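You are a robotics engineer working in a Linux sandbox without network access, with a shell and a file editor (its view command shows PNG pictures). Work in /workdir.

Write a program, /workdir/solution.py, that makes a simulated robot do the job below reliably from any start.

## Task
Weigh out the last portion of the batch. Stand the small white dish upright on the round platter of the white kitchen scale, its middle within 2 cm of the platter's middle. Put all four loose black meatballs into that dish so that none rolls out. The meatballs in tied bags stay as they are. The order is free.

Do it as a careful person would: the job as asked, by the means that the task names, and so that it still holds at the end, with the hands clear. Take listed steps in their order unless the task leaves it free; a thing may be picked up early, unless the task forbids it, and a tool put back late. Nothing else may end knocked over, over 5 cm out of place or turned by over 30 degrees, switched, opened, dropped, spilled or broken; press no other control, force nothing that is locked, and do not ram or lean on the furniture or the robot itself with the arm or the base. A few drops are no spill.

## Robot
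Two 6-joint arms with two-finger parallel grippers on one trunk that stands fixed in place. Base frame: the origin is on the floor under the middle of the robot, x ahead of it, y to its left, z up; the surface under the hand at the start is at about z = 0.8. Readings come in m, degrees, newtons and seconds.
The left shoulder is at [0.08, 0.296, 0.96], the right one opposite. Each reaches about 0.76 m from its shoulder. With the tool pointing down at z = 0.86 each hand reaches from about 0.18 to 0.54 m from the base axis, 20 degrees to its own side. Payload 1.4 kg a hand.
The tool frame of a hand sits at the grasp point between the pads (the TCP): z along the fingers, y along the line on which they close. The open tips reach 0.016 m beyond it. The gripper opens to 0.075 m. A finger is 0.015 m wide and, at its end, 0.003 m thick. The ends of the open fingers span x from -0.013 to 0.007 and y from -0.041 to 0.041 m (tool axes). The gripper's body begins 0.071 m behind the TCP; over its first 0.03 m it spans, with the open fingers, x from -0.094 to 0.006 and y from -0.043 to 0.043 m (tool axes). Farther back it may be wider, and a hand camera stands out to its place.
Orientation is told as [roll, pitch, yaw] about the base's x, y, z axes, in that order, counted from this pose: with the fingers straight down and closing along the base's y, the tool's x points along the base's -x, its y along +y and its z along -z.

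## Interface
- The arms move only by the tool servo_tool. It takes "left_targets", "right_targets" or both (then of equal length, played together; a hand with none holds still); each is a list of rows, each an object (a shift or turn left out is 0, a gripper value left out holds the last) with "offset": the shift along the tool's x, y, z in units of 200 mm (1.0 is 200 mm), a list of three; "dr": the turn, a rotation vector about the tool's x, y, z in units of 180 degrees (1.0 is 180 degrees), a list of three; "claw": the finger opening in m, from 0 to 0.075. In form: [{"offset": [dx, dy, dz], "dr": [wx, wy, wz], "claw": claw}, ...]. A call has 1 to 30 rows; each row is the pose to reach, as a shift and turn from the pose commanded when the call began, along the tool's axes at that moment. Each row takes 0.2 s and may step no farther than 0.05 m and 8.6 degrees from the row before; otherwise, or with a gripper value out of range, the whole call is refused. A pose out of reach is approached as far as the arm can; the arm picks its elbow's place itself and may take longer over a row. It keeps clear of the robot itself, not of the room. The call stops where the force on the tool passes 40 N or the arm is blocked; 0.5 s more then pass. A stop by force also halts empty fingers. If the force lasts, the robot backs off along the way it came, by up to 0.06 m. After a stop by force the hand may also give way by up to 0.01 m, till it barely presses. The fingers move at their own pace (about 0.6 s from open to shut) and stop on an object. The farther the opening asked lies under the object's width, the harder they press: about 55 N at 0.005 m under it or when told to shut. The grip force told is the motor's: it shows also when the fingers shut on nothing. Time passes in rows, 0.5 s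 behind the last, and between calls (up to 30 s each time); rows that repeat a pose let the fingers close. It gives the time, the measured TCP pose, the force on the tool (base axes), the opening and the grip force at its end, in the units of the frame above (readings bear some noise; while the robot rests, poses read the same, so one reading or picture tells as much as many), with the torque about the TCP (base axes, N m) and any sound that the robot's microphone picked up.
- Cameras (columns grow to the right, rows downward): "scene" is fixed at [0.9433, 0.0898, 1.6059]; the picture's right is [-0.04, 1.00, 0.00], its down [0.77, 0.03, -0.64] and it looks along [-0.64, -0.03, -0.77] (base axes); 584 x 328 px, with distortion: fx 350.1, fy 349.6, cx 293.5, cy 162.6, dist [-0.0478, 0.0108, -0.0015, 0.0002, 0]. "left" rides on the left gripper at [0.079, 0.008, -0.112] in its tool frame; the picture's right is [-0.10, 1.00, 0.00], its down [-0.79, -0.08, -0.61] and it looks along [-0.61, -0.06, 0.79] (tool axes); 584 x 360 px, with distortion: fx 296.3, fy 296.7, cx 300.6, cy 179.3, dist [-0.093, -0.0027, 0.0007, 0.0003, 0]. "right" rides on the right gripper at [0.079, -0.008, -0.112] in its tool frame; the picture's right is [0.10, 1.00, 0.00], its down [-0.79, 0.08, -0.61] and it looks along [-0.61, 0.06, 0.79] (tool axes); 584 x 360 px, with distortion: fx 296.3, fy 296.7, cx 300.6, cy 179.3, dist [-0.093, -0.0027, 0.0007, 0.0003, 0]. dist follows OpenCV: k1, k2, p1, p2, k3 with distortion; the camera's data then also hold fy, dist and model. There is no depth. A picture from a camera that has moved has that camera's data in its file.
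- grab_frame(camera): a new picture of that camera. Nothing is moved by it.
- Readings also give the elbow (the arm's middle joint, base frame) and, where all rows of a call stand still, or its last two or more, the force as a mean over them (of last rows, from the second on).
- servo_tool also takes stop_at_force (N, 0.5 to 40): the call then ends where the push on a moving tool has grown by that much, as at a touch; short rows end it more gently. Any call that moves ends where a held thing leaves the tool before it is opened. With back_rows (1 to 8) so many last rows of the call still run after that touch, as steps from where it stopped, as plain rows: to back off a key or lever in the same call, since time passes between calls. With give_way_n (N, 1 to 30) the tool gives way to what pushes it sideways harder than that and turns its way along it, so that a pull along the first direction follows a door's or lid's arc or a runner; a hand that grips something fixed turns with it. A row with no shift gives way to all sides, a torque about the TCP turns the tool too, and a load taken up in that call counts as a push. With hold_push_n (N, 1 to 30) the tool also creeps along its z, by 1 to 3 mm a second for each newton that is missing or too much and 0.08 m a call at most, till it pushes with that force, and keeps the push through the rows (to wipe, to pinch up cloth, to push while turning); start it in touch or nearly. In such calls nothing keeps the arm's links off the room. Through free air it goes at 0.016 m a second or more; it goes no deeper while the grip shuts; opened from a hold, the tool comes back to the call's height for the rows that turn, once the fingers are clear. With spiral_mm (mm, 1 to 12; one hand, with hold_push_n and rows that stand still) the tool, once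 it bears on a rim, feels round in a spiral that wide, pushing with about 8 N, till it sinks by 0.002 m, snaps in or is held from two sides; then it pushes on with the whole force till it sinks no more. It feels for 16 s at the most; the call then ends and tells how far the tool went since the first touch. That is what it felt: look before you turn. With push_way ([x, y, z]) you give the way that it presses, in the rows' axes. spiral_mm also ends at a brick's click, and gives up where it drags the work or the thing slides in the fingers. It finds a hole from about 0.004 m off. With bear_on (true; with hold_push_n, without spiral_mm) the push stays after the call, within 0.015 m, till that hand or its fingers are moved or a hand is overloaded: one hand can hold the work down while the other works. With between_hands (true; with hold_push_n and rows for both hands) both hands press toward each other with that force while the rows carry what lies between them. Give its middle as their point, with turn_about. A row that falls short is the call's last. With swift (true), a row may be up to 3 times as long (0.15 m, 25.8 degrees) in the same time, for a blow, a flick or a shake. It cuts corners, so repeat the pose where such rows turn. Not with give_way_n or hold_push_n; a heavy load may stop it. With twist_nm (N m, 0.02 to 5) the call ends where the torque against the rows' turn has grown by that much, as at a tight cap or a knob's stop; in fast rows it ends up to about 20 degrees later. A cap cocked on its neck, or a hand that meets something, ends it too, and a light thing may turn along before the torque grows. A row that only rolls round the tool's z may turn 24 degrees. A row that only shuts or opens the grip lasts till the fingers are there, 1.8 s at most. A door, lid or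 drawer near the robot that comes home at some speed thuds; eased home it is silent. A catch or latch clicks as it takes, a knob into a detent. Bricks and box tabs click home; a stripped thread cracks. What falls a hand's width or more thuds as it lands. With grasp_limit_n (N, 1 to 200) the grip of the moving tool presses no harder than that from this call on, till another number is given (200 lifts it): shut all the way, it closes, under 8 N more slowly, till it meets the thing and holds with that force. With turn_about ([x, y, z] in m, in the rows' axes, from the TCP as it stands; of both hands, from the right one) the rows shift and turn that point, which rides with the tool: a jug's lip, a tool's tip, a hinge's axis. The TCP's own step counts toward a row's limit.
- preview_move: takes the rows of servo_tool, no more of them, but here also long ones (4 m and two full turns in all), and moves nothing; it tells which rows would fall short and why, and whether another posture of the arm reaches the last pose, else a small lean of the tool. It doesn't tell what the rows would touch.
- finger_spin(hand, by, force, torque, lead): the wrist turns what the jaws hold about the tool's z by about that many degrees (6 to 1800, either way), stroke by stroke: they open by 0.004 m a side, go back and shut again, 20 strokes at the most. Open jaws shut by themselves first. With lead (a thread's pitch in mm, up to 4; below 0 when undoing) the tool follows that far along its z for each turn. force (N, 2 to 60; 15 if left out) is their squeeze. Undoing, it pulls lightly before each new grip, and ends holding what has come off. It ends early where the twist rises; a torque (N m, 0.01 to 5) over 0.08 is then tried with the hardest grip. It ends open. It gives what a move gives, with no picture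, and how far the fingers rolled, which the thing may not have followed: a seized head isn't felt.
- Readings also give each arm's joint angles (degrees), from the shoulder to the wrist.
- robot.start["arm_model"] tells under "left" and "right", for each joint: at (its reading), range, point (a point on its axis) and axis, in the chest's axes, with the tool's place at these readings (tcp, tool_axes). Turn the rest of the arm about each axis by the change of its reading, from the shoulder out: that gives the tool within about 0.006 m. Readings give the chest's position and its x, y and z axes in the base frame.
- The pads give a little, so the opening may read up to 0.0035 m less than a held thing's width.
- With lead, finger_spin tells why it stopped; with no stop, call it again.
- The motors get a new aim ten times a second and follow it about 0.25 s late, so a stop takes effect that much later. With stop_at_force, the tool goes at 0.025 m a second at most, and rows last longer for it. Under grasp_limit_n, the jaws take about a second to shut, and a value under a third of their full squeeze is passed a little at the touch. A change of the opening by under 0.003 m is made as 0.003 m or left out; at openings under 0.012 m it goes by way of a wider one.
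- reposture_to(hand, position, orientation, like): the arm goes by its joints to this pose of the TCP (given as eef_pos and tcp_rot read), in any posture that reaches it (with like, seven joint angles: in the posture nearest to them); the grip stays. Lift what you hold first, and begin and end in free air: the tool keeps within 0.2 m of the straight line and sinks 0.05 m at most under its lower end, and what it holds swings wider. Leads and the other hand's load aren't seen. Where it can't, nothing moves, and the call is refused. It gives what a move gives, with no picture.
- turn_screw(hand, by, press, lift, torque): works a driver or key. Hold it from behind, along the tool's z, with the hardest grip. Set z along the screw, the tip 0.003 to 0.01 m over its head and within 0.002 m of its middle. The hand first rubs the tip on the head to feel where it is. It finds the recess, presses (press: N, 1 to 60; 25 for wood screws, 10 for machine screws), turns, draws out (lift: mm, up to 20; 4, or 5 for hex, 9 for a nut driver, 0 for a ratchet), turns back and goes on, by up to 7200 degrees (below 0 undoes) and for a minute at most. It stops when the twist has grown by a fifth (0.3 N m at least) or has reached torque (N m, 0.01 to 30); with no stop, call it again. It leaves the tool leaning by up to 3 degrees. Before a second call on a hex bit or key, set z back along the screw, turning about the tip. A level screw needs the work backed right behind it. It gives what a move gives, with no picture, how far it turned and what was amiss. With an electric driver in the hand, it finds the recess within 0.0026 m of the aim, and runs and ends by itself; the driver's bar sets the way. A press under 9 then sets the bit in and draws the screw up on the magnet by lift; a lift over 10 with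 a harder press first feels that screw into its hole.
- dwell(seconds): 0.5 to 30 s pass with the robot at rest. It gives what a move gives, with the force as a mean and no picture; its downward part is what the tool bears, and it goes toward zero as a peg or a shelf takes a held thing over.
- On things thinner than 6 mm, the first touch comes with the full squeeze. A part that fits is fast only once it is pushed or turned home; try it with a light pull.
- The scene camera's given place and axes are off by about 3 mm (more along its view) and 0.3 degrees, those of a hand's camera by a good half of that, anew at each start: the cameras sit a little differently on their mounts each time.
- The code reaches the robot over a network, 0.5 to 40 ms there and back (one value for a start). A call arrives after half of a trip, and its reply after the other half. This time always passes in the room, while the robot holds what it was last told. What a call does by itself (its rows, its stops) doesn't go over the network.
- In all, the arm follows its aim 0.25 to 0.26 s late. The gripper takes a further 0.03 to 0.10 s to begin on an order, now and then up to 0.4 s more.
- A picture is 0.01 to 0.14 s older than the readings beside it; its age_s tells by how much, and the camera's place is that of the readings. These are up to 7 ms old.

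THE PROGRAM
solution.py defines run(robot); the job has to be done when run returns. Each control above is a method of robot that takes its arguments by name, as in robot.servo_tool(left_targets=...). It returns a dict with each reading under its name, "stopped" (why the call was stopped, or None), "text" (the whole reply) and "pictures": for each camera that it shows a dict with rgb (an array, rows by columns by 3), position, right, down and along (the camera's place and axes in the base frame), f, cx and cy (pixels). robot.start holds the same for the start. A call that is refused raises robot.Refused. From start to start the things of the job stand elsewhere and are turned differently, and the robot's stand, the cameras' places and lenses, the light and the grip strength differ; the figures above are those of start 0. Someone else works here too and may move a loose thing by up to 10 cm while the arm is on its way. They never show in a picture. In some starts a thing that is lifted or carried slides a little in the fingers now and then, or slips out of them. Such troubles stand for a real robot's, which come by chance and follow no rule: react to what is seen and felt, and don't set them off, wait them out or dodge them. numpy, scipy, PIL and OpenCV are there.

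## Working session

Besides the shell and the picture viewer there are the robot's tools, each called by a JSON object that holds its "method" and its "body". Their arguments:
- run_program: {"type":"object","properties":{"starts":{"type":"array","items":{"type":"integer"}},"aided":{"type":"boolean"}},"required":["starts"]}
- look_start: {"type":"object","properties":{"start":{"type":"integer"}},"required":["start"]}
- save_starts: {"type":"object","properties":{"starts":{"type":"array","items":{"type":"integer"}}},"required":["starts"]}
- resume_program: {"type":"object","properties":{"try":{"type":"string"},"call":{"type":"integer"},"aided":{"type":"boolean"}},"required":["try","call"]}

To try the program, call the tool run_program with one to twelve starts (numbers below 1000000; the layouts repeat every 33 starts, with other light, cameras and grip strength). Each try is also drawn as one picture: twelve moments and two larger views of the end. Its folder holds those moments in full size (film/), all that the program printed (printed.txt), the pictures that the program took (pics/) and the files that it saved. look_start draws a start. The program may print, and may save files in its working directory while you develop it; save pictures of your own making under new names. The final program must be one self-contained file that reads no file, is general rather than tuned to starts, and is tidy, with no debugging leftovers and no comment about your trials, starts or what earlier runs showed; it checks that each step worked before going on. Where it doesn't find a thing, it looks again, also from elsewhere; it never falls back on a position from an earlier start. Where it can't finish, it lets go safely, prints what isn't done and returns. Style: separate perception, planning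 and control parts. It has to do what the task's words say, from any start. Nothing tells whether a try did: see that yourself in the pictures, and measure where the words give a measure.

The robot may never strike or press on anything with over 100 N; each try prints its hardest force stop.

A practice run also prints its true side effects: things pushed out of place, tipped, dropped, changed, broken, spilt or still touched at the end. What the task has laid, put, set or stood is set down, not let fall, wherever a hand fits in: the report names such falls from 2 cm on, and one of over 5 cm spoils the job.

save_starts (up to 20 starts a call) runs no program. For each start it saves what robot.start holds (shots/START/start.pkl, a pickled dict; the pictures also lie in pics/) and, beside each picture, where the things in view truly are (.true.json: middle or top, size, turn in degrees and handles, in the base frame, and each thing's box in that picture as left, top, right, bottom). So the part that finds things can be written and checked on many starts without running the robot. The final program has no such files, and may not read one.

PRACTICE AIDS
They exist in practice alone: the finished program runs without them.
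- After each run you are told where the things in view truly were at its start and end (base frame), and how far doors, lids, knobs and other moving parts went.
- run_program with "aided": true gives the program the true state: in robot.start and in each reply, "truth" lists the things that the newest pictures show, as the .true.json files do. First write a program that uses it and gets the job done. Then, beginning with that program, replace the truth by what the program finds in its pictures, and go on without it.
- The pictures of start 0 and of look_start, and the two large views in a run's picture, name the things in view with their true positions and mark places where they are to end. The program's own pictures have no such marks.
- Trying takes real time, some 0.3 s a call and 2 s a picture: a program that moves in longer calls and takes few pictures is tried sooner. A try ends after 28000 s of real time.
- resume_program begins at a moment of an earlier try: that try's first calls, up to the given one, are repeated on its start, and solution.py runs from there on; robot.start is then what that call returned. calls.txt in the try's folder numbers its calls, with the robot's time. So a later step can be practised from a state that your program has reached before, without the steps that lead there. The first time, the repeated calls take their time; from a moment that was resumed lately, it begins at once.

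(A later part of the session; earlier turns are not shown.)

{"method": "run_program", "body": {"starts": [2005,2006,2007,2008,2009,2010,2011,2012,2013,2014,2015,2016]}}

```text
start 2005: the program ran to its end; ended at 310 s after 226 calls; force stops 0; side effects: none; picture: runs/108_start2005/film.png
truly, at the start (base frame, m): dip dish middle [0.471, 0.198, 0.815], turned -85.0 degrees; scale platter middle [0.565, -0.08, 0.834], turned -90.0 degrees; black meatball middle [0.646, 0.17, 0.814], turned -14.0 degrees; black meatball middle [0.675, 0.115, 0.814], turned -173.0 degrees; black meatball middle [0.639, 0.229, 0.814], turned 145.0 degrees; black meatball middle [0.688, 0.226, 0.815], turned -56.0 degrees; kitchen scale middle [0.53, -0.08, 0.816], turned -90.0 degrees
truly, at the end (base frame, m): dip dish middle [0.561, -0.081, 0.853], turned 161.0 degrees; scale platter middle [0.565, -0.08, 0.834], turned -90.0 degrees; black meatball middle [0.544, -0.071, 0.859], turned -41.0 degrees; black meatball middle [0.572, -0.066, 0.857], turned -143.0 degrees; black meatball middle [0.546, -0.096, 0.859], turned 143.0 degrees; black meatball middle [0.573, -0.098, 0.859], turned -173.0 degrees; power key middle [0.449, -0.092, 0.828], slid to -0.0 (shut 0.0, open 0.001); tare key middle [0.449, -0.114, 0.828], slid to -0.0 (shut 0.0, open 0.001); kitchen scale middle [0.53, -0.08, 0.816], turned -90.0 degrees; light key middle [0.449, -0.136, 0.828], slid to -0.0 (shut 0.0, open 0.001); zip bag of flour middle [0.643, -0.53, 0.828], turned -76.0 degrees; zip bag of flour middle [0.651, -0.536, 0.82], turned -83.0 degrees
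truly, parts that move: power key slides from 0 (shut) to 1 (open) mm: -0 at the start, -0 to -0 on the way, -0 at the end; tare key slides from 0 (shut) to 1 (open) mm: -0 at the start, -0 to -0 on the way, -0 at the end; light key slides from 0 (shut) to 1 (open) mm: -0 at the start, -0 to -0 on the way, -0 at the end
Done: the dish stands on the platter with all the meatballs in it.

start 2006: the program ran to its end; ended at 335 s after 266 calls; force stops 0; side effects: none; picture: runs/108_start2006/film.png
truly, at the start (base frame, m): dip dish middle [0.275, 0.204, 0.815], turned 10.0 degrees; scale platter middle [0.465, -0.03, 0.834], turned -90.0 degrees; black meatball middle [0.546, 0.22, 0.814], turned -14.0 degrees; black meatball middle [0.575, 0.165, 0.814], turned -173.0 degrees; black meatball middle [0.539, 0.279, 0.814], turned 145.0 degrees; black meatball middle [0.588, 0.276, 0.815], turned -56.0 degrees; light key middle [0.349, -0.086, 0.828], slid to -0.0 (shut 0.0, open 0.001); zip bag of flour middle [0.543, -0.48, 0.828], turned -76.0 degrees; tare key middle [0.349, -0.064, 0.828], slid to -0.0 (shut 0.0, open 0.001); zip bag of flour middle [0.551, -0.486, 0.82], turned -83.0 degrees; zip bag of flour middle [0.559, -0.492, 0.812], turned -93.0 degrees; power key middle [0.349, -0.042, 0.828], slid to -0.0 (shut 0.0, open 0.001); zip bag of flour middle [0.567, -0.496, 0.804], turned -86.0 degrees; kitchen scale middle [0.43, -0.03, 0.816], turned -90.0 degrees; tied meatball bag middle [0.662, -0.217, 0.839], turned -90.0 degrees; pack of plastic bags middle [0.669, -0.363, 0.811], turned -92.0 degrees
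truly, at the end (base frame, m): dip dish middle [0.465, -0.03, 0.853], turned 40.0 degrees; scale platter middle [0.465, -0.03, 0.834], turned -90.0 degrees; black meatball middle [0.479, -0.044, 0.859], turned -22.0 degrees; black meatball middle [0.449, -0.019, 0.857], turned -129.0 degrees; black meatball middle [0.479, -0.018, 0.858], turned 154.0 degrees; black meatball middle [0.453, -0.047, 0.859], turned 0.0 degrees; power key middle [0.349, -0.042, 0.828], slid to -0.0 (shut 0.0, open 0.001); kitchen scale middle [0.43, -0.03, 0.816], turned -90.0 degrees; tare key middle [0.349, -0.064, 0.828], slid to -0.0 (shut 0.0, open 0.001); light key middle [0.349, -0.086, 0.828], slid to -0.0 (shut 0.0, open 0.001); zip bag of flour middle [0.543, -0.48, 0.828], turned -76.0 degrees; zip bag of flour middle [0.551, -0.486, 0.82], turned -83.0 degrees; zip bag of flour middle [0.559, -0.492, 0.812], turned -93.0 degrees; zip bag of flour middle [0.567, -0.496, 0.804], turned -86.0 degrees; steel tray middle [0.659, 0.23, 0.824], turned -93.0 degrees; pack of plastic bags middle [0.669, -0.363, 0.811], turned -92.0 degrees
truly, parts that move: light key slides from 0 (shut) to 1 (open) mm: -0 at the start, -0 to -0 on the way, -0 at the end; tare key slides from 0 (shut) to 1 (open) mm: -0 at the start, -0 to -0 on the way, -0 at the end; power key slides from 0 (shut) to 1 (open) mm: -0 at the start, -0 to -0 on the way, -0 at the end
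Setback: the dish is not where it was.
Setback: something is in the way of the fingers at the ball.
Done: the dish stands on the platter with all the meatballs in it.

start 2007: the program ran to its end; ended at 271 s after 219 calls; force stops 0; side effects: none; picture: runs/108_start2007/film.png
truly, at the start (base frame, m): dip dish middle [0.334, 0.098, 0.815], turned -27.0 degrees; scale platter middle [0.465, -0.08, 0.834], turned -90.0 degrees; black meatball middle [0.546, 0.17, 0.814], turned -14.0 degrees; black meatball middle [0.575, 0.115, 0.814], turned -173.0 degrees; black meatball middle [0.539, 0.229, 0.814], turned 145.0 degrees; black meatball middle [0.588, 0.226, 0.815], turned -56.0 degrees; light key middle [0.349, -0.136, 0.828], slid to -0.0 (shut 0.0, open 0.001); tare key middle [0.349, -0.114, 0.828], slid to -0.0 (shut 0.0, open 0.001); power key middle [0.349, -0.092, 0.828], slid to -0.0 (shut 0.0, open 0.001); kitchen scale middle [0.43, -0.08, 0.816], turned -90.0 degrees; zip bag of flour middle [0.543, -0.53, 0.828], turned -76.0 degrees; tied meatball bag middle [0.662, -0.267, 0.839], turned -90.0 degrees; zip bag of flour middle [0.551, -0.536, 0.82], turned -83.0 degrees; zip bag of flour middle [0.559, -0.542, 0.812], turned -93.0 degrees; pack of plastic bags middle [0.669, -0.413, 0.811], turned -92.0 degrees; zip bag of flour middle [0.567, -0.546, 0.804], turned -86.0 degrees
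truly, at the end (base frame, m): dip dish middle [0.465, -0.083, 0.853], turned 37.0 degrees; scale platter middle [0.465, -0.08, 0.834], turned -90.0 degrees; black meatball middle [0.457, -0.101, 0.859], turned 12.0 degrees; black meatball middle [0.482, -0.094, 0.86], turned -137.0 degrees; black meatball middle [0.481, -0.069, 0.859], turned 180.0 degrees; black meatball middle [0.452, -0.073, 0.859], turned -104.0 degrees; power key middle [0.349, -0.092, 0.828], slid to -0.0 (shut 0.0, open 0.001); kitchen scale middle [0.43, -0.08, 0.816], turned -90.0 degrees; tare key middle [0.349, -0.114, 0.828], slid to -0.0 (shut 0.0, open 0.001); light key middle [0.349, -0.136, 0.828], slid to -0.0 (shut 0.0, open 0.001); zip bag of flour middle [0.543, -0.53, 0.828], turned -76.0 degrees; zip bag of flour middle [0.551, -0.536, 0.82], turned -83.0 degrees; zip bag of flour middle [0.559, -0.542, 0.812], turned -93.0 degrees; steel tray middle [0.659, 0.18, 0.824], turned -93.0 degrees; zip bag of flour middle [0.567, -0.546, 0.804], turned -86.0 degrees; pack of plastic bags middle [0.669, -0.413, 0.811], turned -92.0 degrees
truly, parts that move: light key slides from 0 (shut) to 1 (open) mm: -0 at the start, -0 to -0 on the way, -0 at the end; tare key slides from 0 (shut) to 1 (open) mm: -0 at the start, -0 to -0 on the way, -0 at the end; power key slides from 0 (shut) to 1 (open) mm: -0 at the start, -0 to -0 on the way, -0 at the end
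Done: the dish stands on the platter with all the meatballs in it.

start 2008: the program ran to its end; ended at 297 s after 239 calls; force stops 0; side effects: none; picture: runs/108_start2008/film.png
truly, at the start (base frame, m): dip dish middle [0.274, 0.129, 0.815], turned -72.0 degrees; scale platter middle [0.465, -0.03, 0.834], turned -90.0 degrees; black meatball middle [0.546, 0.22, 0.814], turned -14.0 degrees; black meatball middle [0.575, 0.165, 0.814], turned -173.0 degrees; black meatball middle [0.539, 0.279, 0.814], turned 145.0 degrees; black meatball middle [0.588, 0.276, 0.815], turned -56.0 degrees; light key middle [0.349, -0.086, 0.828], slid to -0.0 (shut 0.0, open 0.001); zip bag of flour middle [0.543, -0.48, 0.828], turned -76.0 degrees; tare key middle [0.349, -0.064, 0.828], slid to -0.0 (shut 0.0, open 0.001); zip bag of flour middle [0.551, -0.486, 0.82], turned -83.0 degrees; zip bag of flour middle [0.559, -0.492, 0.812], turned -93.0 degrees; power key middle [0.349, -0.042, 0.828], slid to -0.0 (shut 0.0, open 0.001); zip bag of flour middle [0.567, -0.496, 0.804], turned -86.0 degrees; kitchen scale middle [0.43, -0.03, 0.816], turned -90.0 degrees; tied meatball bag middle [0.662, -0.217, 0.839], turned -90.0 degrees; pack of plastic bags middle [0.669, -0.363, 0.811], turned -92.0 degrees
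truly, at the end (base frame, m): dip dish middle [0.468, -0.032, 0.853], turned -31.0 degrees; scale platter middle [0.465, -0.03, 0.834], turned -90.0 degrees; black meatball middle [0.465, -0.052, 0.86], turned -121.0 degrees; black meatball middle [0.484, -0.033, 0.858], turned 126.0 degrees; black meatball middle [0.468, -0.012, 0.86], turned 55.0 degrees; black meatball middle [0.449, -0.03, 0.859], turned -32.0 degrees; power key middle [0.349, -0.042, 0.828], slid to -0.0 (shut 0.0, open 0.001); kitchen scale middle [0.43, -0.03, 0.816], turned -90.0 degrees; tare key middle [0.349, -0.064, 0.828], slid to -0.0 (shut 0.0, open 0.001); light key middle [0.349, -0.086, 0.828], slid to -0.0 (shut 0.0, open 0.001); zip bag of flour middle [0.543, -0.48, 0.828], turned -76.0 degrees; zip bag of flour middle [0.551, -0.486, 0.82], turned -83.0 degrees; zip bag of flour middle [0.559, -0.492, 0.812], turned -93.0 degrees; steel tray middle [0.659, 0.23, 0.824], turned -93.0 degrees; pack of plastic bags middle [0.669, -0.363, 0.811], turned -92.0 degrees
truly, parts that move: light key slides from 0 (shut) to 1 (open) mm: -0 at the start, -0 to -0 on the way, -0 at the end; tare key slides from 0 (shut) to 1 (open) mm: -0 at the start, -0 to -0 on the way, -0 at the end; power key slides from 0 (shut) to 1 (open) mm: -0 at the start, -0 to -0 on the way, -0 at the end
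Done: the dish stands on the platter with all the meatballs in it.

start 2009: the program ran to its end; ended at 322 s after 251 calls; force stops 0; side effects: none; picture: runs/108_start2009/film.png
truly, at the start (base frame, m): dip dish middle [0.346, 0.226, 0.815], turned -121.0 degrees; scale platter middle [0.465, -0.08, 0.834], turned -90.0 degrees; black meatball middle [0.546, 0.17, 0.814], turned -14.0 degrees; black meatball middle [0.575, 0.115, 0.814], turned -173.0 degrees; black meatball middle [0.539, 0.229, 0.814], turned 145.0 degrees; black meatball middle [0.588, 0.226, 0.815], turned -56.0 degrees; light key middle [0.349, -0.136, 0.828], slid to -0.0 (shut 0.0, open 0.001); tare key middle [0.349, -0.114, 0.828], slid to -0.0 (shut 0.0, open 0.001); power key middle [0.349, -0.092, 0.828], slid to -0.0 (shut 0.0, open 0.001); kitchen scale middle [0.43, -0.08, 0.816], turned -90.0 degrees; zip bag of flour middle [0.543, -0.53, 0.828], turned -76.0 degrees; tied meatball bag middle [0.662, -0.267, 0.839], turned -90.0 degrees; zip bag of flour middle [0.551, -0.536, 0.82], turned -83.0 degrees; zip bag of flour middle [0.559, -0.542, 0.812], turned -93.0 degrees; pack of plastic bags middle [0.669, -0.413, 0.811], turned -92.0 degrees; zip bag of flour middle [0.567, -0.546, 0.804], turned -86.0 degrees
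truly, at the end (base frame, m): dip dish middle [0.463, -0.082, 0.853], turned 153.0 degrees; scale platter middle [0.465, -0.08, 0.834], turned -90.0 degrees; black meatball middle [0.454, -0.1, 0.86], turned -115.0 degrees; black meatball middle [0.473, -0.079, 0.857], turned -127.0 degrees; black meatball middle [0.475, -0.058, 0.873], turned -165.0 degrees; black meatball middle [0.443, -0.076, 0.86], turned -46.0 degrees; steel tray middle [0.659, 0.18, 0.824], turned -93.0 degrees; light key middle [0.349, -0.136, 0.828], slid to -0.0 (shut 0.0, open 0.001); tare key middle [0.349, -0.114, 0.828], slid to -0.0 (shut 0.0, open 0.001); zip bag of flour middle [0.543, -0.53, 0.828], turned -76.0 degrees; zip bag of flour middle [0.551, -0.536, 0.82], turned -83.0 degrees; power key middle [0.349, -0.092, 0.828], slid to -0.0 (shut 0.0, open 0.001); zip bag of flour middle [0.559, -0.542, 0.812], turned -93.0 degrees; zip bag of flour middle [0.567, -0.546, 0.804], turned -86.0 degrees; kitchen scale middle [0.43, -0.08, 0.816], turned -90.0 degrees; pack of plastic bags middle [0.669, -0.413, 0.811], turned -92.0 degrees
truly, parts that move: light key slides from 0 (shut) to 1 (open) mm: -0 at the start, -0 to -0 on the way, -0 at the end; tare key slides from 0 (shut) to 1 (open) mm: -0 at the start, -0 to -0 on the way, -0 at the end; power key slides from 0 (shut) to 1 (open) mm: -0 at the start, -0 to -0 on the way, -0 at the end
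Setback: the ball is not where it was.
Not done: only 3 of the 4 meatballs are seen in the dish.

start 2010: the program ran to its end; ended at 302 s after 240 calls; force stops 0; side effects: none; picture: runs/108_start2010/film.png
truly, at the start (base frame, m): dip dish middle [0.288, 0.158, 0.815], turned -35.0 degrees; scale platter middle [0.465, -0.03, 0.834], turned -90.0 degrees; black meatball middle [0.546, 0.22, 0.814], turned -14.0 degrees; black meatball middle [0.575, 0.165, 0.814], turned -173.0 degrees; black meatball middle [0.539, 0.279, 0.814], turned 145.0 degrees; black meatball middle [0.588, 0.276, 0.815], turned -56.0 degrees; light key middle [0.349, -0.086, 0.828], slid to -0.0 (shut 0.0, open 0.001); zip bag of flour middle [0.543, -0.48, 0.828], turned -76.0 degrees; tare key middle [0.349, -0.064, 0.828], slid to -0.0 (shut 0.0, open 0.001); zip bag of flour middle [0.551, -0.486, 0.82], turned -83.0 degrees; zip bag of flour middle [0.559, -0.492, 0.812], turned -93.0 degrees; power key middle [0.349, -0.042, 0.828], slid to -0.0 (shut 0.0, open 0.001); zip bag of flour middle [0.567, -0.496, 0.804], turned -86.0 degrees; kitchen scale middle [0.43, -0.03, 0.816], turned -90.0 degrees; tied meatball bag middle [0.662, -0.217, 0.839], turned -90.0 degrees; pack of plastic bags middle [0.669, -0.363, 0.811], turned -92.0 degrees
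truly, at the end (base frame, m): dip dish middle [0.465, -0.031, 0.853], turned 0.0 degrees; scale platter middle [0.465, -0.03, 0.834], turned -90.0 degrees; black meatball middle [0.459, -0.051, 0.86], turned -118.0 degrees; black meatball middle [0.484, -0.039, 0.859], turned -118.0 degrees; black meatball middle [0.473, -0.015, 0.859], turned 31.0 degrees; black meatball middle [0.45, -0.026, 0.859], turned -52.0 degrees; power key middle [0.349, -0.042, 0.828], slid to -0.0 (shut 0.0, open 0.001); kitchen scale middle [0.43, -0.03, 0.816], turned -90.0 degrees; tare key middle [0.349, -0.064, 0.828], slid to -0.0 (shut 0.0, open 0.001); light key middle [0.349, -0.086, 0.828], slid to -0.0 (shut 0.0, open 0.001); zip bag of flour middle [0.543, -0.48, 0.828], turned -76.0 degrees; zip bag of flour middle [0.551, -0.486, 0.82], turned -83.0 degrees; zip bag of flour middle [0.559, -0.492, 0.812], turned -93.0 degrees; steel tray middle [0.659, 0.23, 0.824], turned -93.0 degrees; pack of plastic bags middle [0.669, -0.363, 0.811], turned -92.0 degrees
truly, parts that move: light key slides from 0 (shut) to 1 (open) mm: -0 at the start, -0 to -0 on the way, -0 at the end; tare key slides from 0 (shut) to 1 (open) mm: -0 at the start, -0 to -0 on the way, -0 at the end; power key slides from 0 (shut) to 1 (open) mm: -0 at the start, -0 to -0 on the way, -0 at the end
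Done: the dish stands on the platter with all the meatballs in it.

start 2011: the program ran to its end; ended at 287 s after 227 calls; force stops 0; side effects: none; picture: runs/108_start2011/film.png
truly, at the start (base frame, m): dip dish middle [0.38, 0.209, 0.815], turned 11.0 degrees; scale platter middle [0.465, -0.08, 0.834], turned -90.0 degrees; black meatball middle [0.546, 0.17, 0.814], turned -14.0 degrees; black meatball middle [0.575, 0.115, 0.814], turned -173.0 degrees; black meatball middle [0.539, 0.229, 0.814], turned 145.0 degrees; black meatball middle [0.588, 0.226, 0.815], turned -56.0 degrees; light key middle [0.349, -0.136, 0.828], slid to -0.0 (shut 0.0, open 0.001); tare key middle [0.349, -0.114, 0.828], slid to -0.0 (shut 0.0, open 0.001); power key middle [0.349, -0.092, 0.828], slid to -0.0 (shut 0.0, open 0.001); kitchen scale middle [0.43, -0.08, 0.816], turned -90.0 degrees; tied meatball bag middle [0.662, -0.267, 0.839], turned -90.0 degrees; zip bag of flour middle [0.543, -0.53, 0.828], turned -76.0 degrees; zip bag of flour middle [0.551, -0.536, 0.82], turned -83.0 degrees; zip bag of flour middle [0.559, -0.542, 0.812], turned -93.0 degrees; pack of plastic bags middle [0.669, -0.413, 0.811], turned -92.0 degrees; zip bag of flour middle [0.567, -0.546, 0.804], turned -86.0 degrees
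truly, at the end (base frame, m): dip dish middle [0.467, -0.086, 0.853], turned -80.0 degrees; scale platter middle [0.465, -0.08, 0.834], turned -90.0 degrees; black meatball middle [0.458, -0.104, 0.86], turned 49.0 degrees; black meatball middle [0.485, -0.095, 0.859], turned -178.0 degrees; black meatball middle [0.482, -0.07, 0.86], turned 168.0 degrees; black meatball middle [0.455, -0.075, 0.859], turned -98.0 degrees; power key middle [0.349, -0.092, 0.828], slid to -0.0 (shut 0.0, open 0.001); light key middle [0.349, -0.136, 0.828], slid to -0.0 (shut 0.0, open 0.001); kitchen scale middle [0.43, -0.08, 0.816], turned -90.0 degrees; tare key middle [0.349, -0.114, 0.828], slid to -0.0 (shut 0.0, open 0.001); zip bag of flour middle [0.543, -0.53, 0.828], turned -76.0 degrees; zip bag of flour middle [0.551, -0.536, 0.82], turned -83.0 degrees; zip bag of flour middle [0.559, -0.542, 0.812], turned -93.0 degrees; steel tray middle [0.659, 0.18, 0.824], turned -93.0 degrees; zip bag of flour middle [0.567, -0.546, 0.804], turned -86.0 degrees; pack of plastic bags middle [0.669, -0.413, 0.811], turned -92.0 degrees
truly, parts that move: light key slides from 0 (shut) to 1 (open) mm: -0 at the start, -0 to -0 on the way, -0 at the end; tare key slides from 0 (shut) to 1 (open) mm: -0 at the start, -0 to -0 on the way, -0 at the end; power key slides from 0 (shut) to 1 (open) mm: -0 at the start, -0 to -0 on the way, -0 at the end
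Done: the dish stands on the platter with all the meatballs in it.

start 2012: the program ran to its end; ended at 289 s after 236 calls; force stops 0; side effects: none; picture: runs/108_start2012/film.png
truly, at the start (base frame, m): dip dish middle [0.344, 0.16, 0.815], turned 142.0 degrees; scale platter middle [0.465, -0.08, 0.834], turned -90.0 degrees; black meatball middle [0.546, 0.17, 0.814], turned -14.0 degrees; black meatball middle [0.575, 0.115, 0.814], turned -173.0 degrees; black meatball middle [0.539, 0.229, 0.814], turned 145.0 degrees; black meatball middle [0.588, 0.226, 0.815], turned -56.0 degrees; light key middle [0.349, -0.136, 0.828], slid to -0.0 (shut 0.0, open 0.001); tare key middle [0.349, -0.114, 0.828], slid to -0.0 (shut 0.0, open 0.001); power key middle [0.349, -0.092, 0.828], slid to -0.0 (shut 0.0, open 0.001); kitchen scale middle [0.43, -0.08, 0.816], turned -90.0 degrees; tied meatball bag middle [0.662, -0.267, 0.839], turned -90.0 degrees; zip bag of flour middle [0.543, -0.53, 0.828], turned -76.0 degrees; zip bag of flour middle [0.551, -0.536, 0.82], turned -83.0 degrees; zip bag of flour middle [0.559, -0.542, 0.812], turned -93.0 degrees; pack of plastic bags middle [0.669, -0.413, 0.811], turned -92.0 degrees; zip bag of flour middle [0.567, -0.546, 0.804], turned -86.0 degrees
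truly, at the end (base frame, m): dip dish middle [0.468, -0.086, 0.853], turned 56.0 degrees; scale platter middle [0.465, -0.08, 0.834], turned -90.0 degrees; black meatball middle [0.477, -0.103, 0.86], turned -83.0 degrees; black meatball middle [0.483, -0.077, 0.858], turned 136.0 degrees; black meatball middle [0.46, -0.067, 0.86], turned 72.0 degrees; black meatball middle [0.453, -0.093, 0.86], turned 1.0 degrees; light key middle [0.349, -0.136, 0.828], slid to -0.0 (shut 0.0, open 0.001); power key middle [0.349, -0.092, 0.828], slid to -0.0 (shut 0.0, open 0.001); kitchen scale middle [0.43, -0.08, 0.816], turned -90.0 degrees; tare key middle [0.349, -0.114, 0.828], slid to -0.0 (shut 0.0, open 0.001); zip bag of flour middle [0.543, -0.53, 0.828], turned -76.0 degrees; zip bag of flour middle [0.551, -0.536, 0.82], turned -83.0 degrees; steel tray middle [0.659, 0.18, 0.824], turned -93.0 degrees; zip bag of flour middle [0.559, -0.542, 0.812], turned -93.0 degrees; pack of plastic bags middle [0.669, -0.413, 0.811], turned -92.0 degrees
truly, parts that move: light key slides from 0 (shut) to 1 (open) mm: -0 at the start, -0 to -0 on the way, -0 at the end; tare key slides from 0 (shut) to 1 (open) mm: -0 at the start, -0 to -0 on the way, -0 at the end; power key slides from 0 (shut) to 1 (open) mm: -0 at the start, -0 to -0 on the way, -0 at the end
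Done: the dish stands on the platter with all the meatballs in it.

start 2013: the program ran to its end; ended at 292 s after 221 calls; force stops 0; side effects: none; picture: runs/108_start2013/film.png
truly, at the start (base frame, m): dip dish middle [0.359, 0.149, 0.815], turned -91.0 degrees; scale platter middle [0.515, -0.08, 0.834], turned -90.0 degrees; black meatball middle [0.596, 0.17, 0.814], turned -14.0 degrees; black meatball middle [0.625, 0.115, 0.814], turned -173.0 degrees; black meatball middle [0.589, 0.229, 0.814], turned 145.0 degrees; black meatball middle [0.638, 0.226, 0.815], turned -56.0 degrees; power key middle [0.399, -0.092, 0.828], slid to -0.0 (shut 0.0, open 0.001); tare key middle [0.399, -0.114, 0.828], slid to -0.0 (shut 0.0, open 0.001); light key middle [0.399, -0.136, 0.828], slid to -0.0 (shut 0.0, open 0.001); kitchen scale middle [0.48, -0.08, 0.816], turned -90.0 degrees; steel tray middle [0.709, 0.18, 0.825], turned -93.0 degrees
truly, at the end (base frame, m): dip dish middle [0.514, -0.089, 0.853], turned 160.0 degrees; scale platter middle [0.515, -0.08, 0.834], turned -90.0 degrees; black meatball middle [0.505, -0.108, 0.859], turned -113.0 degrees; black meatball middle [0.532, -0.098, 0.859], turned -141.0 degrees; black meatball middle [0.519, -0.074, 0.86], turned 28.0 degrees; black meatball middle [0.496, -0.084, 0.86], turned -67.0 degrees; power key middle [0.399, -0.092, 0.828], slid to -0.0 (shut 0.0, open 0.001); tare key middle [0.399, -0.114, 0.828], slid to -0.0 (shut 0.0, open 0.001); kitchen scale middle [0.48, -0.08, 0.816], turned -90.0 degrees; light key middle [0.399, -0.136, 0.828], slid to -0.0 (shut 0.0, open 0.001); zip bag of flour middle [0.593, -0.53, 0.828], turned -76.0 degrees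; zip bag of flour middle [0.601, -0.536, 0.82], turned -83.0 degrees; steel tray middle [0.709, 0.18, 0.824], turned -93.0 degrees; zip bag of flour middle [0.609, -0.542, 0.812], turned -93.0 degrees; zip bag of flour middle [0.617, -0.546, 0.804], turned -86.0 degrees
truly, parts that move: power key slides from 0 (shut) to 1 (open) mm: -0 at the start, -0 to -0 on the way, -0 at the end; tare key slides from 0 (shut) to 1 (open) mm: -0 at the start, -0 to -0 on the way, -0 at the end; light key slides from 0 (shut) to 1 (open) mm: -0 at the start, -0 to -0 on the way, -0 at the end
Done: the dish stands on the platter with all the meatballs in it.

start 2014: the program ran to its end; ended at 281 s after 210 calls; force stops 0; side effects: none; picture: runs/108_start2014/film.png
truly, at the start (base frame, m): dip dish middle [0.342, 0.153, 0.815], turned 157.0 degrees; scale platter middle [0.465, -0.08, 0.834], turned -90.0 degrees; black meatball middle [0.546, 0.17, 0.814], turned -14.0 degrees; black meatball middle [0.575, 0.115, 0.814], turned -173.0 degrees; black meatball middle [0.539, 0.229, 0.814], turned 145.0 degrees; black meatball middle [0.588, 0.226, 0.815], turned -56.0 degrees; light key middle [0.349, -0.136, 0.828], slid to -0.0 (shut 0.0, open 0.001); tare key middle [0.349, -0.114, 0.828], slid to -0.0 (shut 0.0, open 0.001); power key middle [0.349, -0.092, 0.828], slid to -0.0 (shut 0.0, open 0.001); kitchen scale middle [0.43, -0.08, 0.816], turned -90.0 degrees; tied meatball bag middle [0.662, -0.267, 0.839], turned -90.0 degrees; zip bag of flour middle [0.543, -0.53, 0.828], turned -76.0 degrees; zip bag of flour middle [0.551, -0.536, 0.82], turned -83.0 degrees; zip bag of flour middle [0.559, -0.542, 0.812], turned -93.0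 degrees; pack of plastic bags middle [0.669, -0.413, 0.811], turned -92.0 degrees; zip bag of flour middle [0.567, -0.546, 0.804], turned -86.0 degrees
truly, at the end (base frame, m): dip dish middle [0.466, -0.082, 0.853], turned -151.0 degrees; scale platter middle [0.465, -0.08, 0.834], turned -90.0 degrees; black meatball middle [0.451, -0.094, 0.859], turned -128.0 degrees; black meatball middle [0.483, -0.095, 0.859], turned -146.0 degrees; black meatball middle [0.48, -0.068, 0.86], turned 149.0 degrees; black meatball middle [0.455, -0.068, 0.86], turned -76.0 degrees; power key middle [0.349, -0.092, 0.828], slid to -0.0 (shut 0.0, open 0.001); kitchen scale middle [0.43, -0.08, 0.816], turned -90.0 degrees; tare key middle [0.349, -0.114, 0.828], slid to -0.0 (shut 0.0, open 0.001); light key middle [0.349, -0.136, 0.828], slid to -0.0 (shut 0.0, open 0.001); zip bag of flour middle [0.543, -0.53, 0.828], turned -76.0 degrees; zip bag of flour middle [0.551, -0.536, 0.82], turned -83.0 degrees; steel tray middle [0.659, 0.18, 0.824], turned -93.0 degrees; zip bag of flour middle [0.559, -0.542, 0.812], turned -93.0 degrees; zip bag of flour middle [0.567, -0.546, 0.804], turned -86.0 degrees; pack of plastic bags middle [0.669, -0.413, 0.811], turned -92.0 degrees
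truly, parts that move: light key slides from 0 (shut) to 1 (open) mm: -0 at the start, -0 to -0 on the way, -0 at the end; tare key slides from 0 (shut) to 1 (open) mm: -0 at the start, -0 to -0 on the way, -0 at the end; power key slides from 0 (shut) to 1 (open) mm: -0 at the start, -0 to -0 on the way, -0 at the end
Done: the dish stands on the platter with all the meatballs in it.

start 2015: the program ran to its end; ended at 284 s after 219 calls; force stops 0; side effects: none; picture: runs/108_start2015/film.png
truly, at the start (base frame, m): dip dish middle [0.374, 0.181, 0.815], turned 131.0 degrees; scale platter middle [0.465, -0.08, 0.834], turned -90.0 degrees; black meatball middle [0.546, 0.17, 0.814], turned -14.0 degrees; black meatball middle [0.575, 0.115, 0.814], turned -173.0 degrees; black meatball middle [0.539, 0.229, 0.814], turned 145.0 degrees; black meatball middle [0.588, 0.226, 0.815], turned -56.0 degrees; light key middle [0.349, -0.136, 0.828], slid to -0.0 (shut 0.0, open 0.001); tare key middle [0.349, -0.114, 0.828], slid to -0.0 (shut 0.0, open 0.001); power key middle [0.349, -0.092, 0.828], slid to -0.0 (shut 0.0, open 0.001); kitchen scale middle [0.43, -0.08, 0.816], turned -90.0 degrees; tied meatball bag middle [0.662, -0.267, 0.839], turned -90.0 degrees; zip bag of flour middle [0.543, -0.53, 0.828], turned -76.0 degrees; zip bag of flour middle [0.551, -0.536, 0.82], turned -83.0 degrees; zip bag of flour middle [0.559, -0.542, 0.812], turned -93.0 degrees; pack of plastic bags middle [0.669, -0.413, 0.811], turned -92.0 degrees; zip bag of flour middle [0.567, -0.546, 0.804], turned -86.0 degrees
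truly, at the end (base frame, m): dip dish middle [0.465, -0.078, 0.853], turned 40.0 degrees; scale platter middle [0.465, -0.08, 0.834], turned -90.0 degrees; black meatball middle [0.45, -0.091, 0.86], turned 41.0 degrees; black meatball middle [0.475, -0.092, 0.859], turned -111.0 degrees; black meatball middle [0.485, -0.069, 0.859], turned 162.0 degrees; black meatball middle [0.457, -0.059, 0.859], turned -103.0 degrees; power key middle [0.349, -0.092, 0.828], slid to -0.0 (shut 0.0, open 0.001); kitchen scale middle [0.43, -0.08, 0.816], turned -90.0 degrees; light key middle [0.349, -0.136, 0.828], slid to -0.0 (shut 0.0, open 0.001); tare key middle [0.349, -0.114, 0.828], slid to -0.0 (shut 0.0, open 0.001); zip bag of flour middle [0.543, -0.53, 0.828], turned -76.0 degrees; zip bag of flour middle [0.551, -0.536, 0.82], turned -83.0 degrees; zip bag of flour middle [0.559, -0.542, 0.812], turned -93.0 degrees; steel tray middle [0.659, 0.18, 0.824], turned -93.0 degrees; zip bag of flour middle [0.567, -0.546, 0.804], turned -86.0 degrees; pack of plastic bags middle [0.669, -0.413, 0.811], turned -92.0 degrees
truly, parts that move: light key slides from 0 (shut) to 1 (open) mm: -0 at the start, -0 to -0 on the way, -0 at the end; tare key slides from 0 (shut) to 1 (open) mm: -0 at the start, -0 to -0 on the way, -0 at the end; power key slides from 0 (shut) to 1 (open) mm: -0 at the start, -0 to -0 on the way, -0 at the end
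Done: the dish stands on the platter with all the meatballs in it.

start 2016: the program ran to its end; ended at 300 s after 223 calls; force stops 0; side effects: none; picture: runs/108_start2016/film.png
truly, at the start (base frame, m): dip dish middle [0.472, 0.191, 0.815], turned -115.0 degrees; scale platter middle [0.515, -0.08, 0.834], turned -90.0 degrees; black meatball middle [0.596, 0.17, 0.814], turned -14.0 degrees; black meatball middle [0.625, 0.115, 0.814], turned -173.0 degrees; black meatball middle [0.589, 0.229, 0.814], turned 145.0 degrees; black meatball middle [0.638, 0.226, 0.815], turned -56.0 degrees; power key middle [0.399, -0.092, 0.828], slid to -0.0 (shut 0.0, open 0.001); tare key middle [0.399, -0.114, 0.828], slid to -0.0 (shut 0.0, open 0.001); light key middle [0.399, -0.136, 0.828], slid to -0.0 (shut 0.0, open 0.001); kitchen scale middle [0.48, -0.08, 0.816], turned -90.0 degrees
truly, at the end (base frame, m): dip dish middle [0.516, -0.083, 0.853], turned 130.0 degrees; scale platter middle [0.515, -0.08, 0.834], turned -90.0 degrees; black meatball middle [0.501, -0.094, 0.86], turned -2.0 degrees; black meatball middle [0.53, -0.076, 0.857], turned 121.0 degrees; black meatball middle [0.526, -0.102, 0.86], turned 97.0 degrees; black meatball middle [0.506, -0.064, 0.859], turned -123.0 degrees; power key middle [0.399, -0.092, 0.828], slid to -0.0 (shut 0.0, open 0.001); tare key middle [0.399, -0.114, 0.828], slid to -0.0 (shut 0.0, open 0.001); kitchen scale middle [0.48, -0.08, 0.816], turned -90.0 degrees; light key middle [0.399, -0.136, 0.828], slid to -0.0 (shut 0.0, open 0.001); zip bag of flour middle [0.593, -0.53, 0.828], turned -76.0 degrees; zip bag of flour middle [0.601, -0.536, 0.82], turned -83.0 degrees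; steel tray middle [0.709, 0.18, 0.824], turned -93.0 degrees; zip bag of flour middle [0.609, -0.542, 0.812], turned -93.0 degrees; zip bag of flour middle [0.617, -0.546, 0.804], turned -86.0 degrees
truly, parts that move: power key slides from 0 (shut) to 1 (open) mm: -0 at the start, -0 to -0 on the way, -0 at the end; tare key slides from 0 (shut) to 1 (open) mm: -0 at the start, -0 to -0 on the way, -0 at the end; light key slides from 0 (shut) to 1 (open) mm: -0 at the start, -0 to -0 on the way, -0 at the end
Done: the dish stands on the platter with all the meatballs in it.
```

View /tmp/end1007.png

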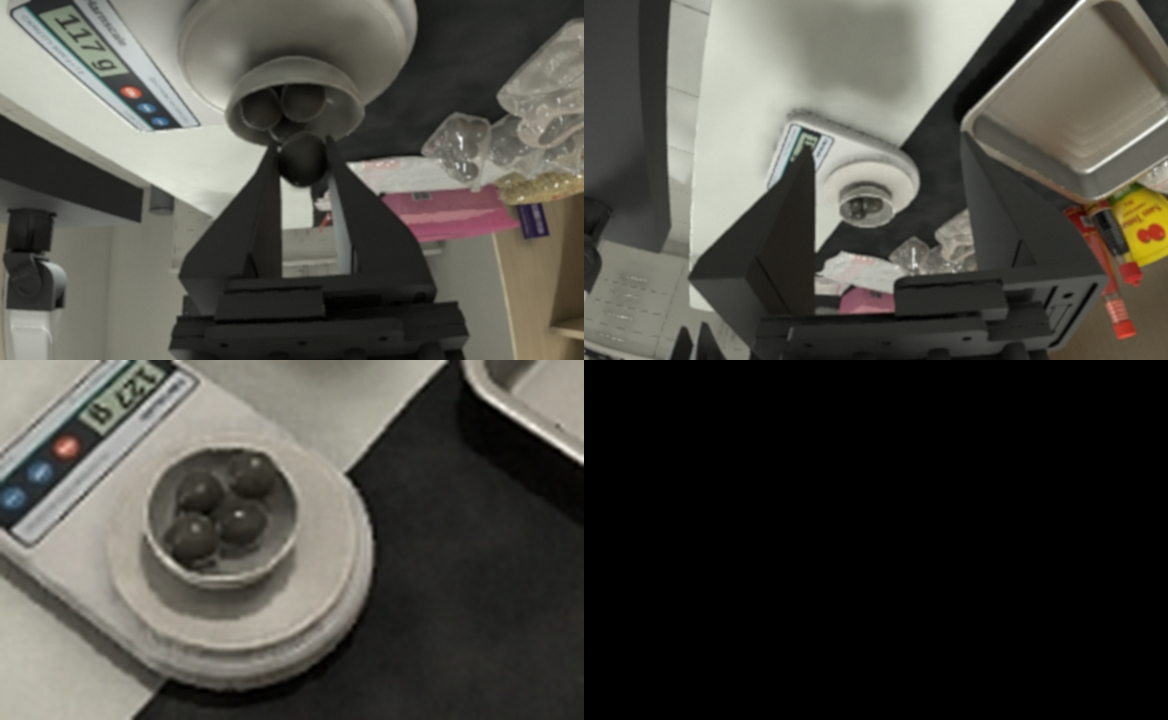

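View /workdir/runs/108_start2009/film.png

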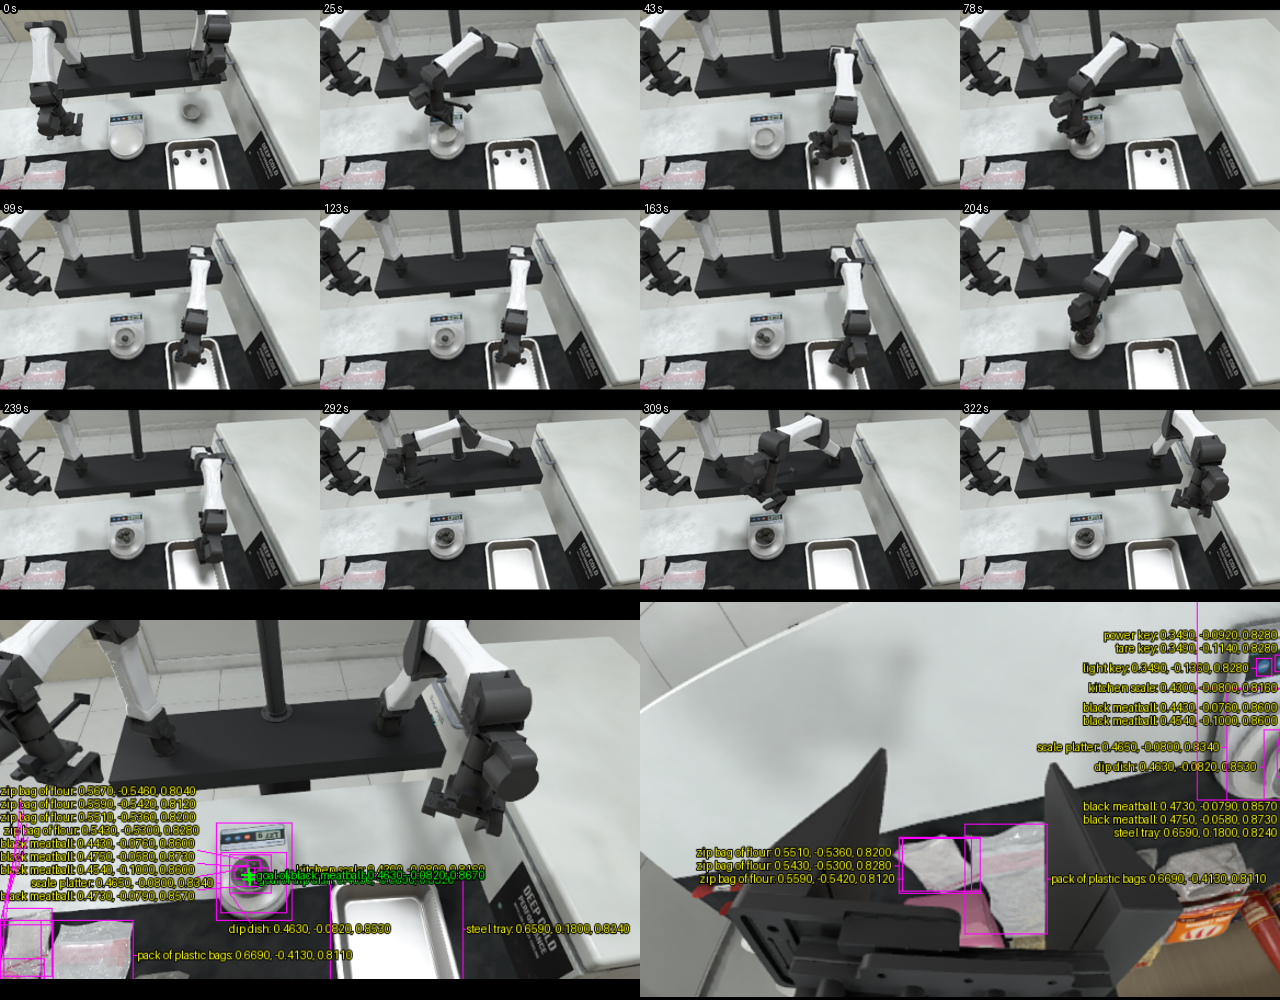

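```bash
cd /workdir; ls dev dev/src; cat dev/build.sh; wc -l dev/src/*; ls runs/108_start2009/pics | grep png | tr '\n' ' '
```

```text
dev:
an10.py
an4.py
an5.py
an6.py
an7.py
an8.py
an9.py
ba.pkl
ba.py
build.sh
cam.py
common.py
debug_tail.py
dishes.pkl
e1.py
e2.py
e3.py
e4.py
e5.py
e6.py
e7.py
ed.py
errfit.py
g1.py
g2.py
g3.py
gains.pkl
kin.py
mini.py
mkres.py
mot.py
o.txt
plot.py
prep.pkl
prep.py
show.py
src
src_bak_045
src_bak_056
src_bak_097
src_bak_100
src_bak_101
src_bak_106
src_v1
src_v2
swap.pkl
t_balls.py
t_bg.py
t_bg2.py
t_box.py
t_box2.py
t_c10.py
t_c11.py
t_c12.py
t_c4.py
t_c5.py
t_c6.py
t_c7.py
t_c8.py
t_c9.py
t_cache.py
t_count.py
t_count2.py
t_count3.py
t_dish.py
t_disp.py
t_drift.py
t_edge.py
t_end.py
t_end2.py
t_end3.py
t_end4.py
t_end5.py
t_final.py
t_flop.py
t_g2.py
t_grip.py
t_grip2.py
t_grip3.py
t_grip4.py
t_grip5.py
t_grip6.py
t_grip7.py
t_held.py
t_hist.py
t_inn.py
t_lean.py
t_lean2.py
t_loose.py
t_order.py
t_pin.py
t_pin2.py
t_pin3.py
t_plan.py
t_poll.py
t_refit.py
t_s27.py
t_search.py
t_seq.py
t_serve.py
t_sign.py
t_sq.py
t_stray.py
t_stray2.py
t_tilt.py
t_tour.py
t_v.py
v1.py
x_axes.py
x_blind.py
x_drop.py
x_grip.py
x_grip2.py
x_p.py
x_res.py
x_rule.py
x_t.py
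x_twice.py

dev/src:
a_base.py
b_perception.py
c_eyes.py
d_planning.py
e_control.py
f_job.py
#!/bin/bash
cd /workdir/dev
python3 - "$@" <<'P'
import sys,glob
parts=[open(f).read().strip('\n') for f in sorted(glob.glob('src/*.py'))]
s='\n\n\n'.join(parts)+'\n'
if 'final' not in sys.argv: s+=open('debug_tail.py').read()
for extra in sys.argv[1:]:
    if extra.endswith('.py'): s+=open(extra).read()
compile(s,'solution.py','exec'); open('../solution.py','w').write(s); print(len(s.split('\n')),'lines')
P
  223 dev/src/a_base.py
  343 dev/src/b_perception.py
  248 dev/src/c_eyes.py
  218 dev/src/d_planning.py
  122 dev/src/e_control.py
  319 dev/src/f_job.py
 1473 total
000_left.png 000_right.png 000_scene.png 003_scene.png 004_left.png 008_left.png 011_left.png 018_left.png 021_left.png 032_scene.png 033_left.png 037_left.png 040_left.png 061_left.png 063_left.png 075_scene.png 076_left.png 079_left.png 083_left.png 122_left.png 124_left.png 133_scene.png 134_left.png 137_left.png 140_left.png 176_left.png 178_left.png 190_scene.png 191_left.png 194_left.png 197_left.png 239_left.png 241_left.png 250_scene.png 251_left.png 253_scene.png 254_left.png 257_left.png 258_scene.png 262_scene.png 263_left.png 265_scene.png 266_left.png 268_scene.png 269_left.png 271_scene.png 272_left.png 274_scene.png 275_left.png 277_scene.png 278_left.png 280_scene.png 281_left.png 
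```

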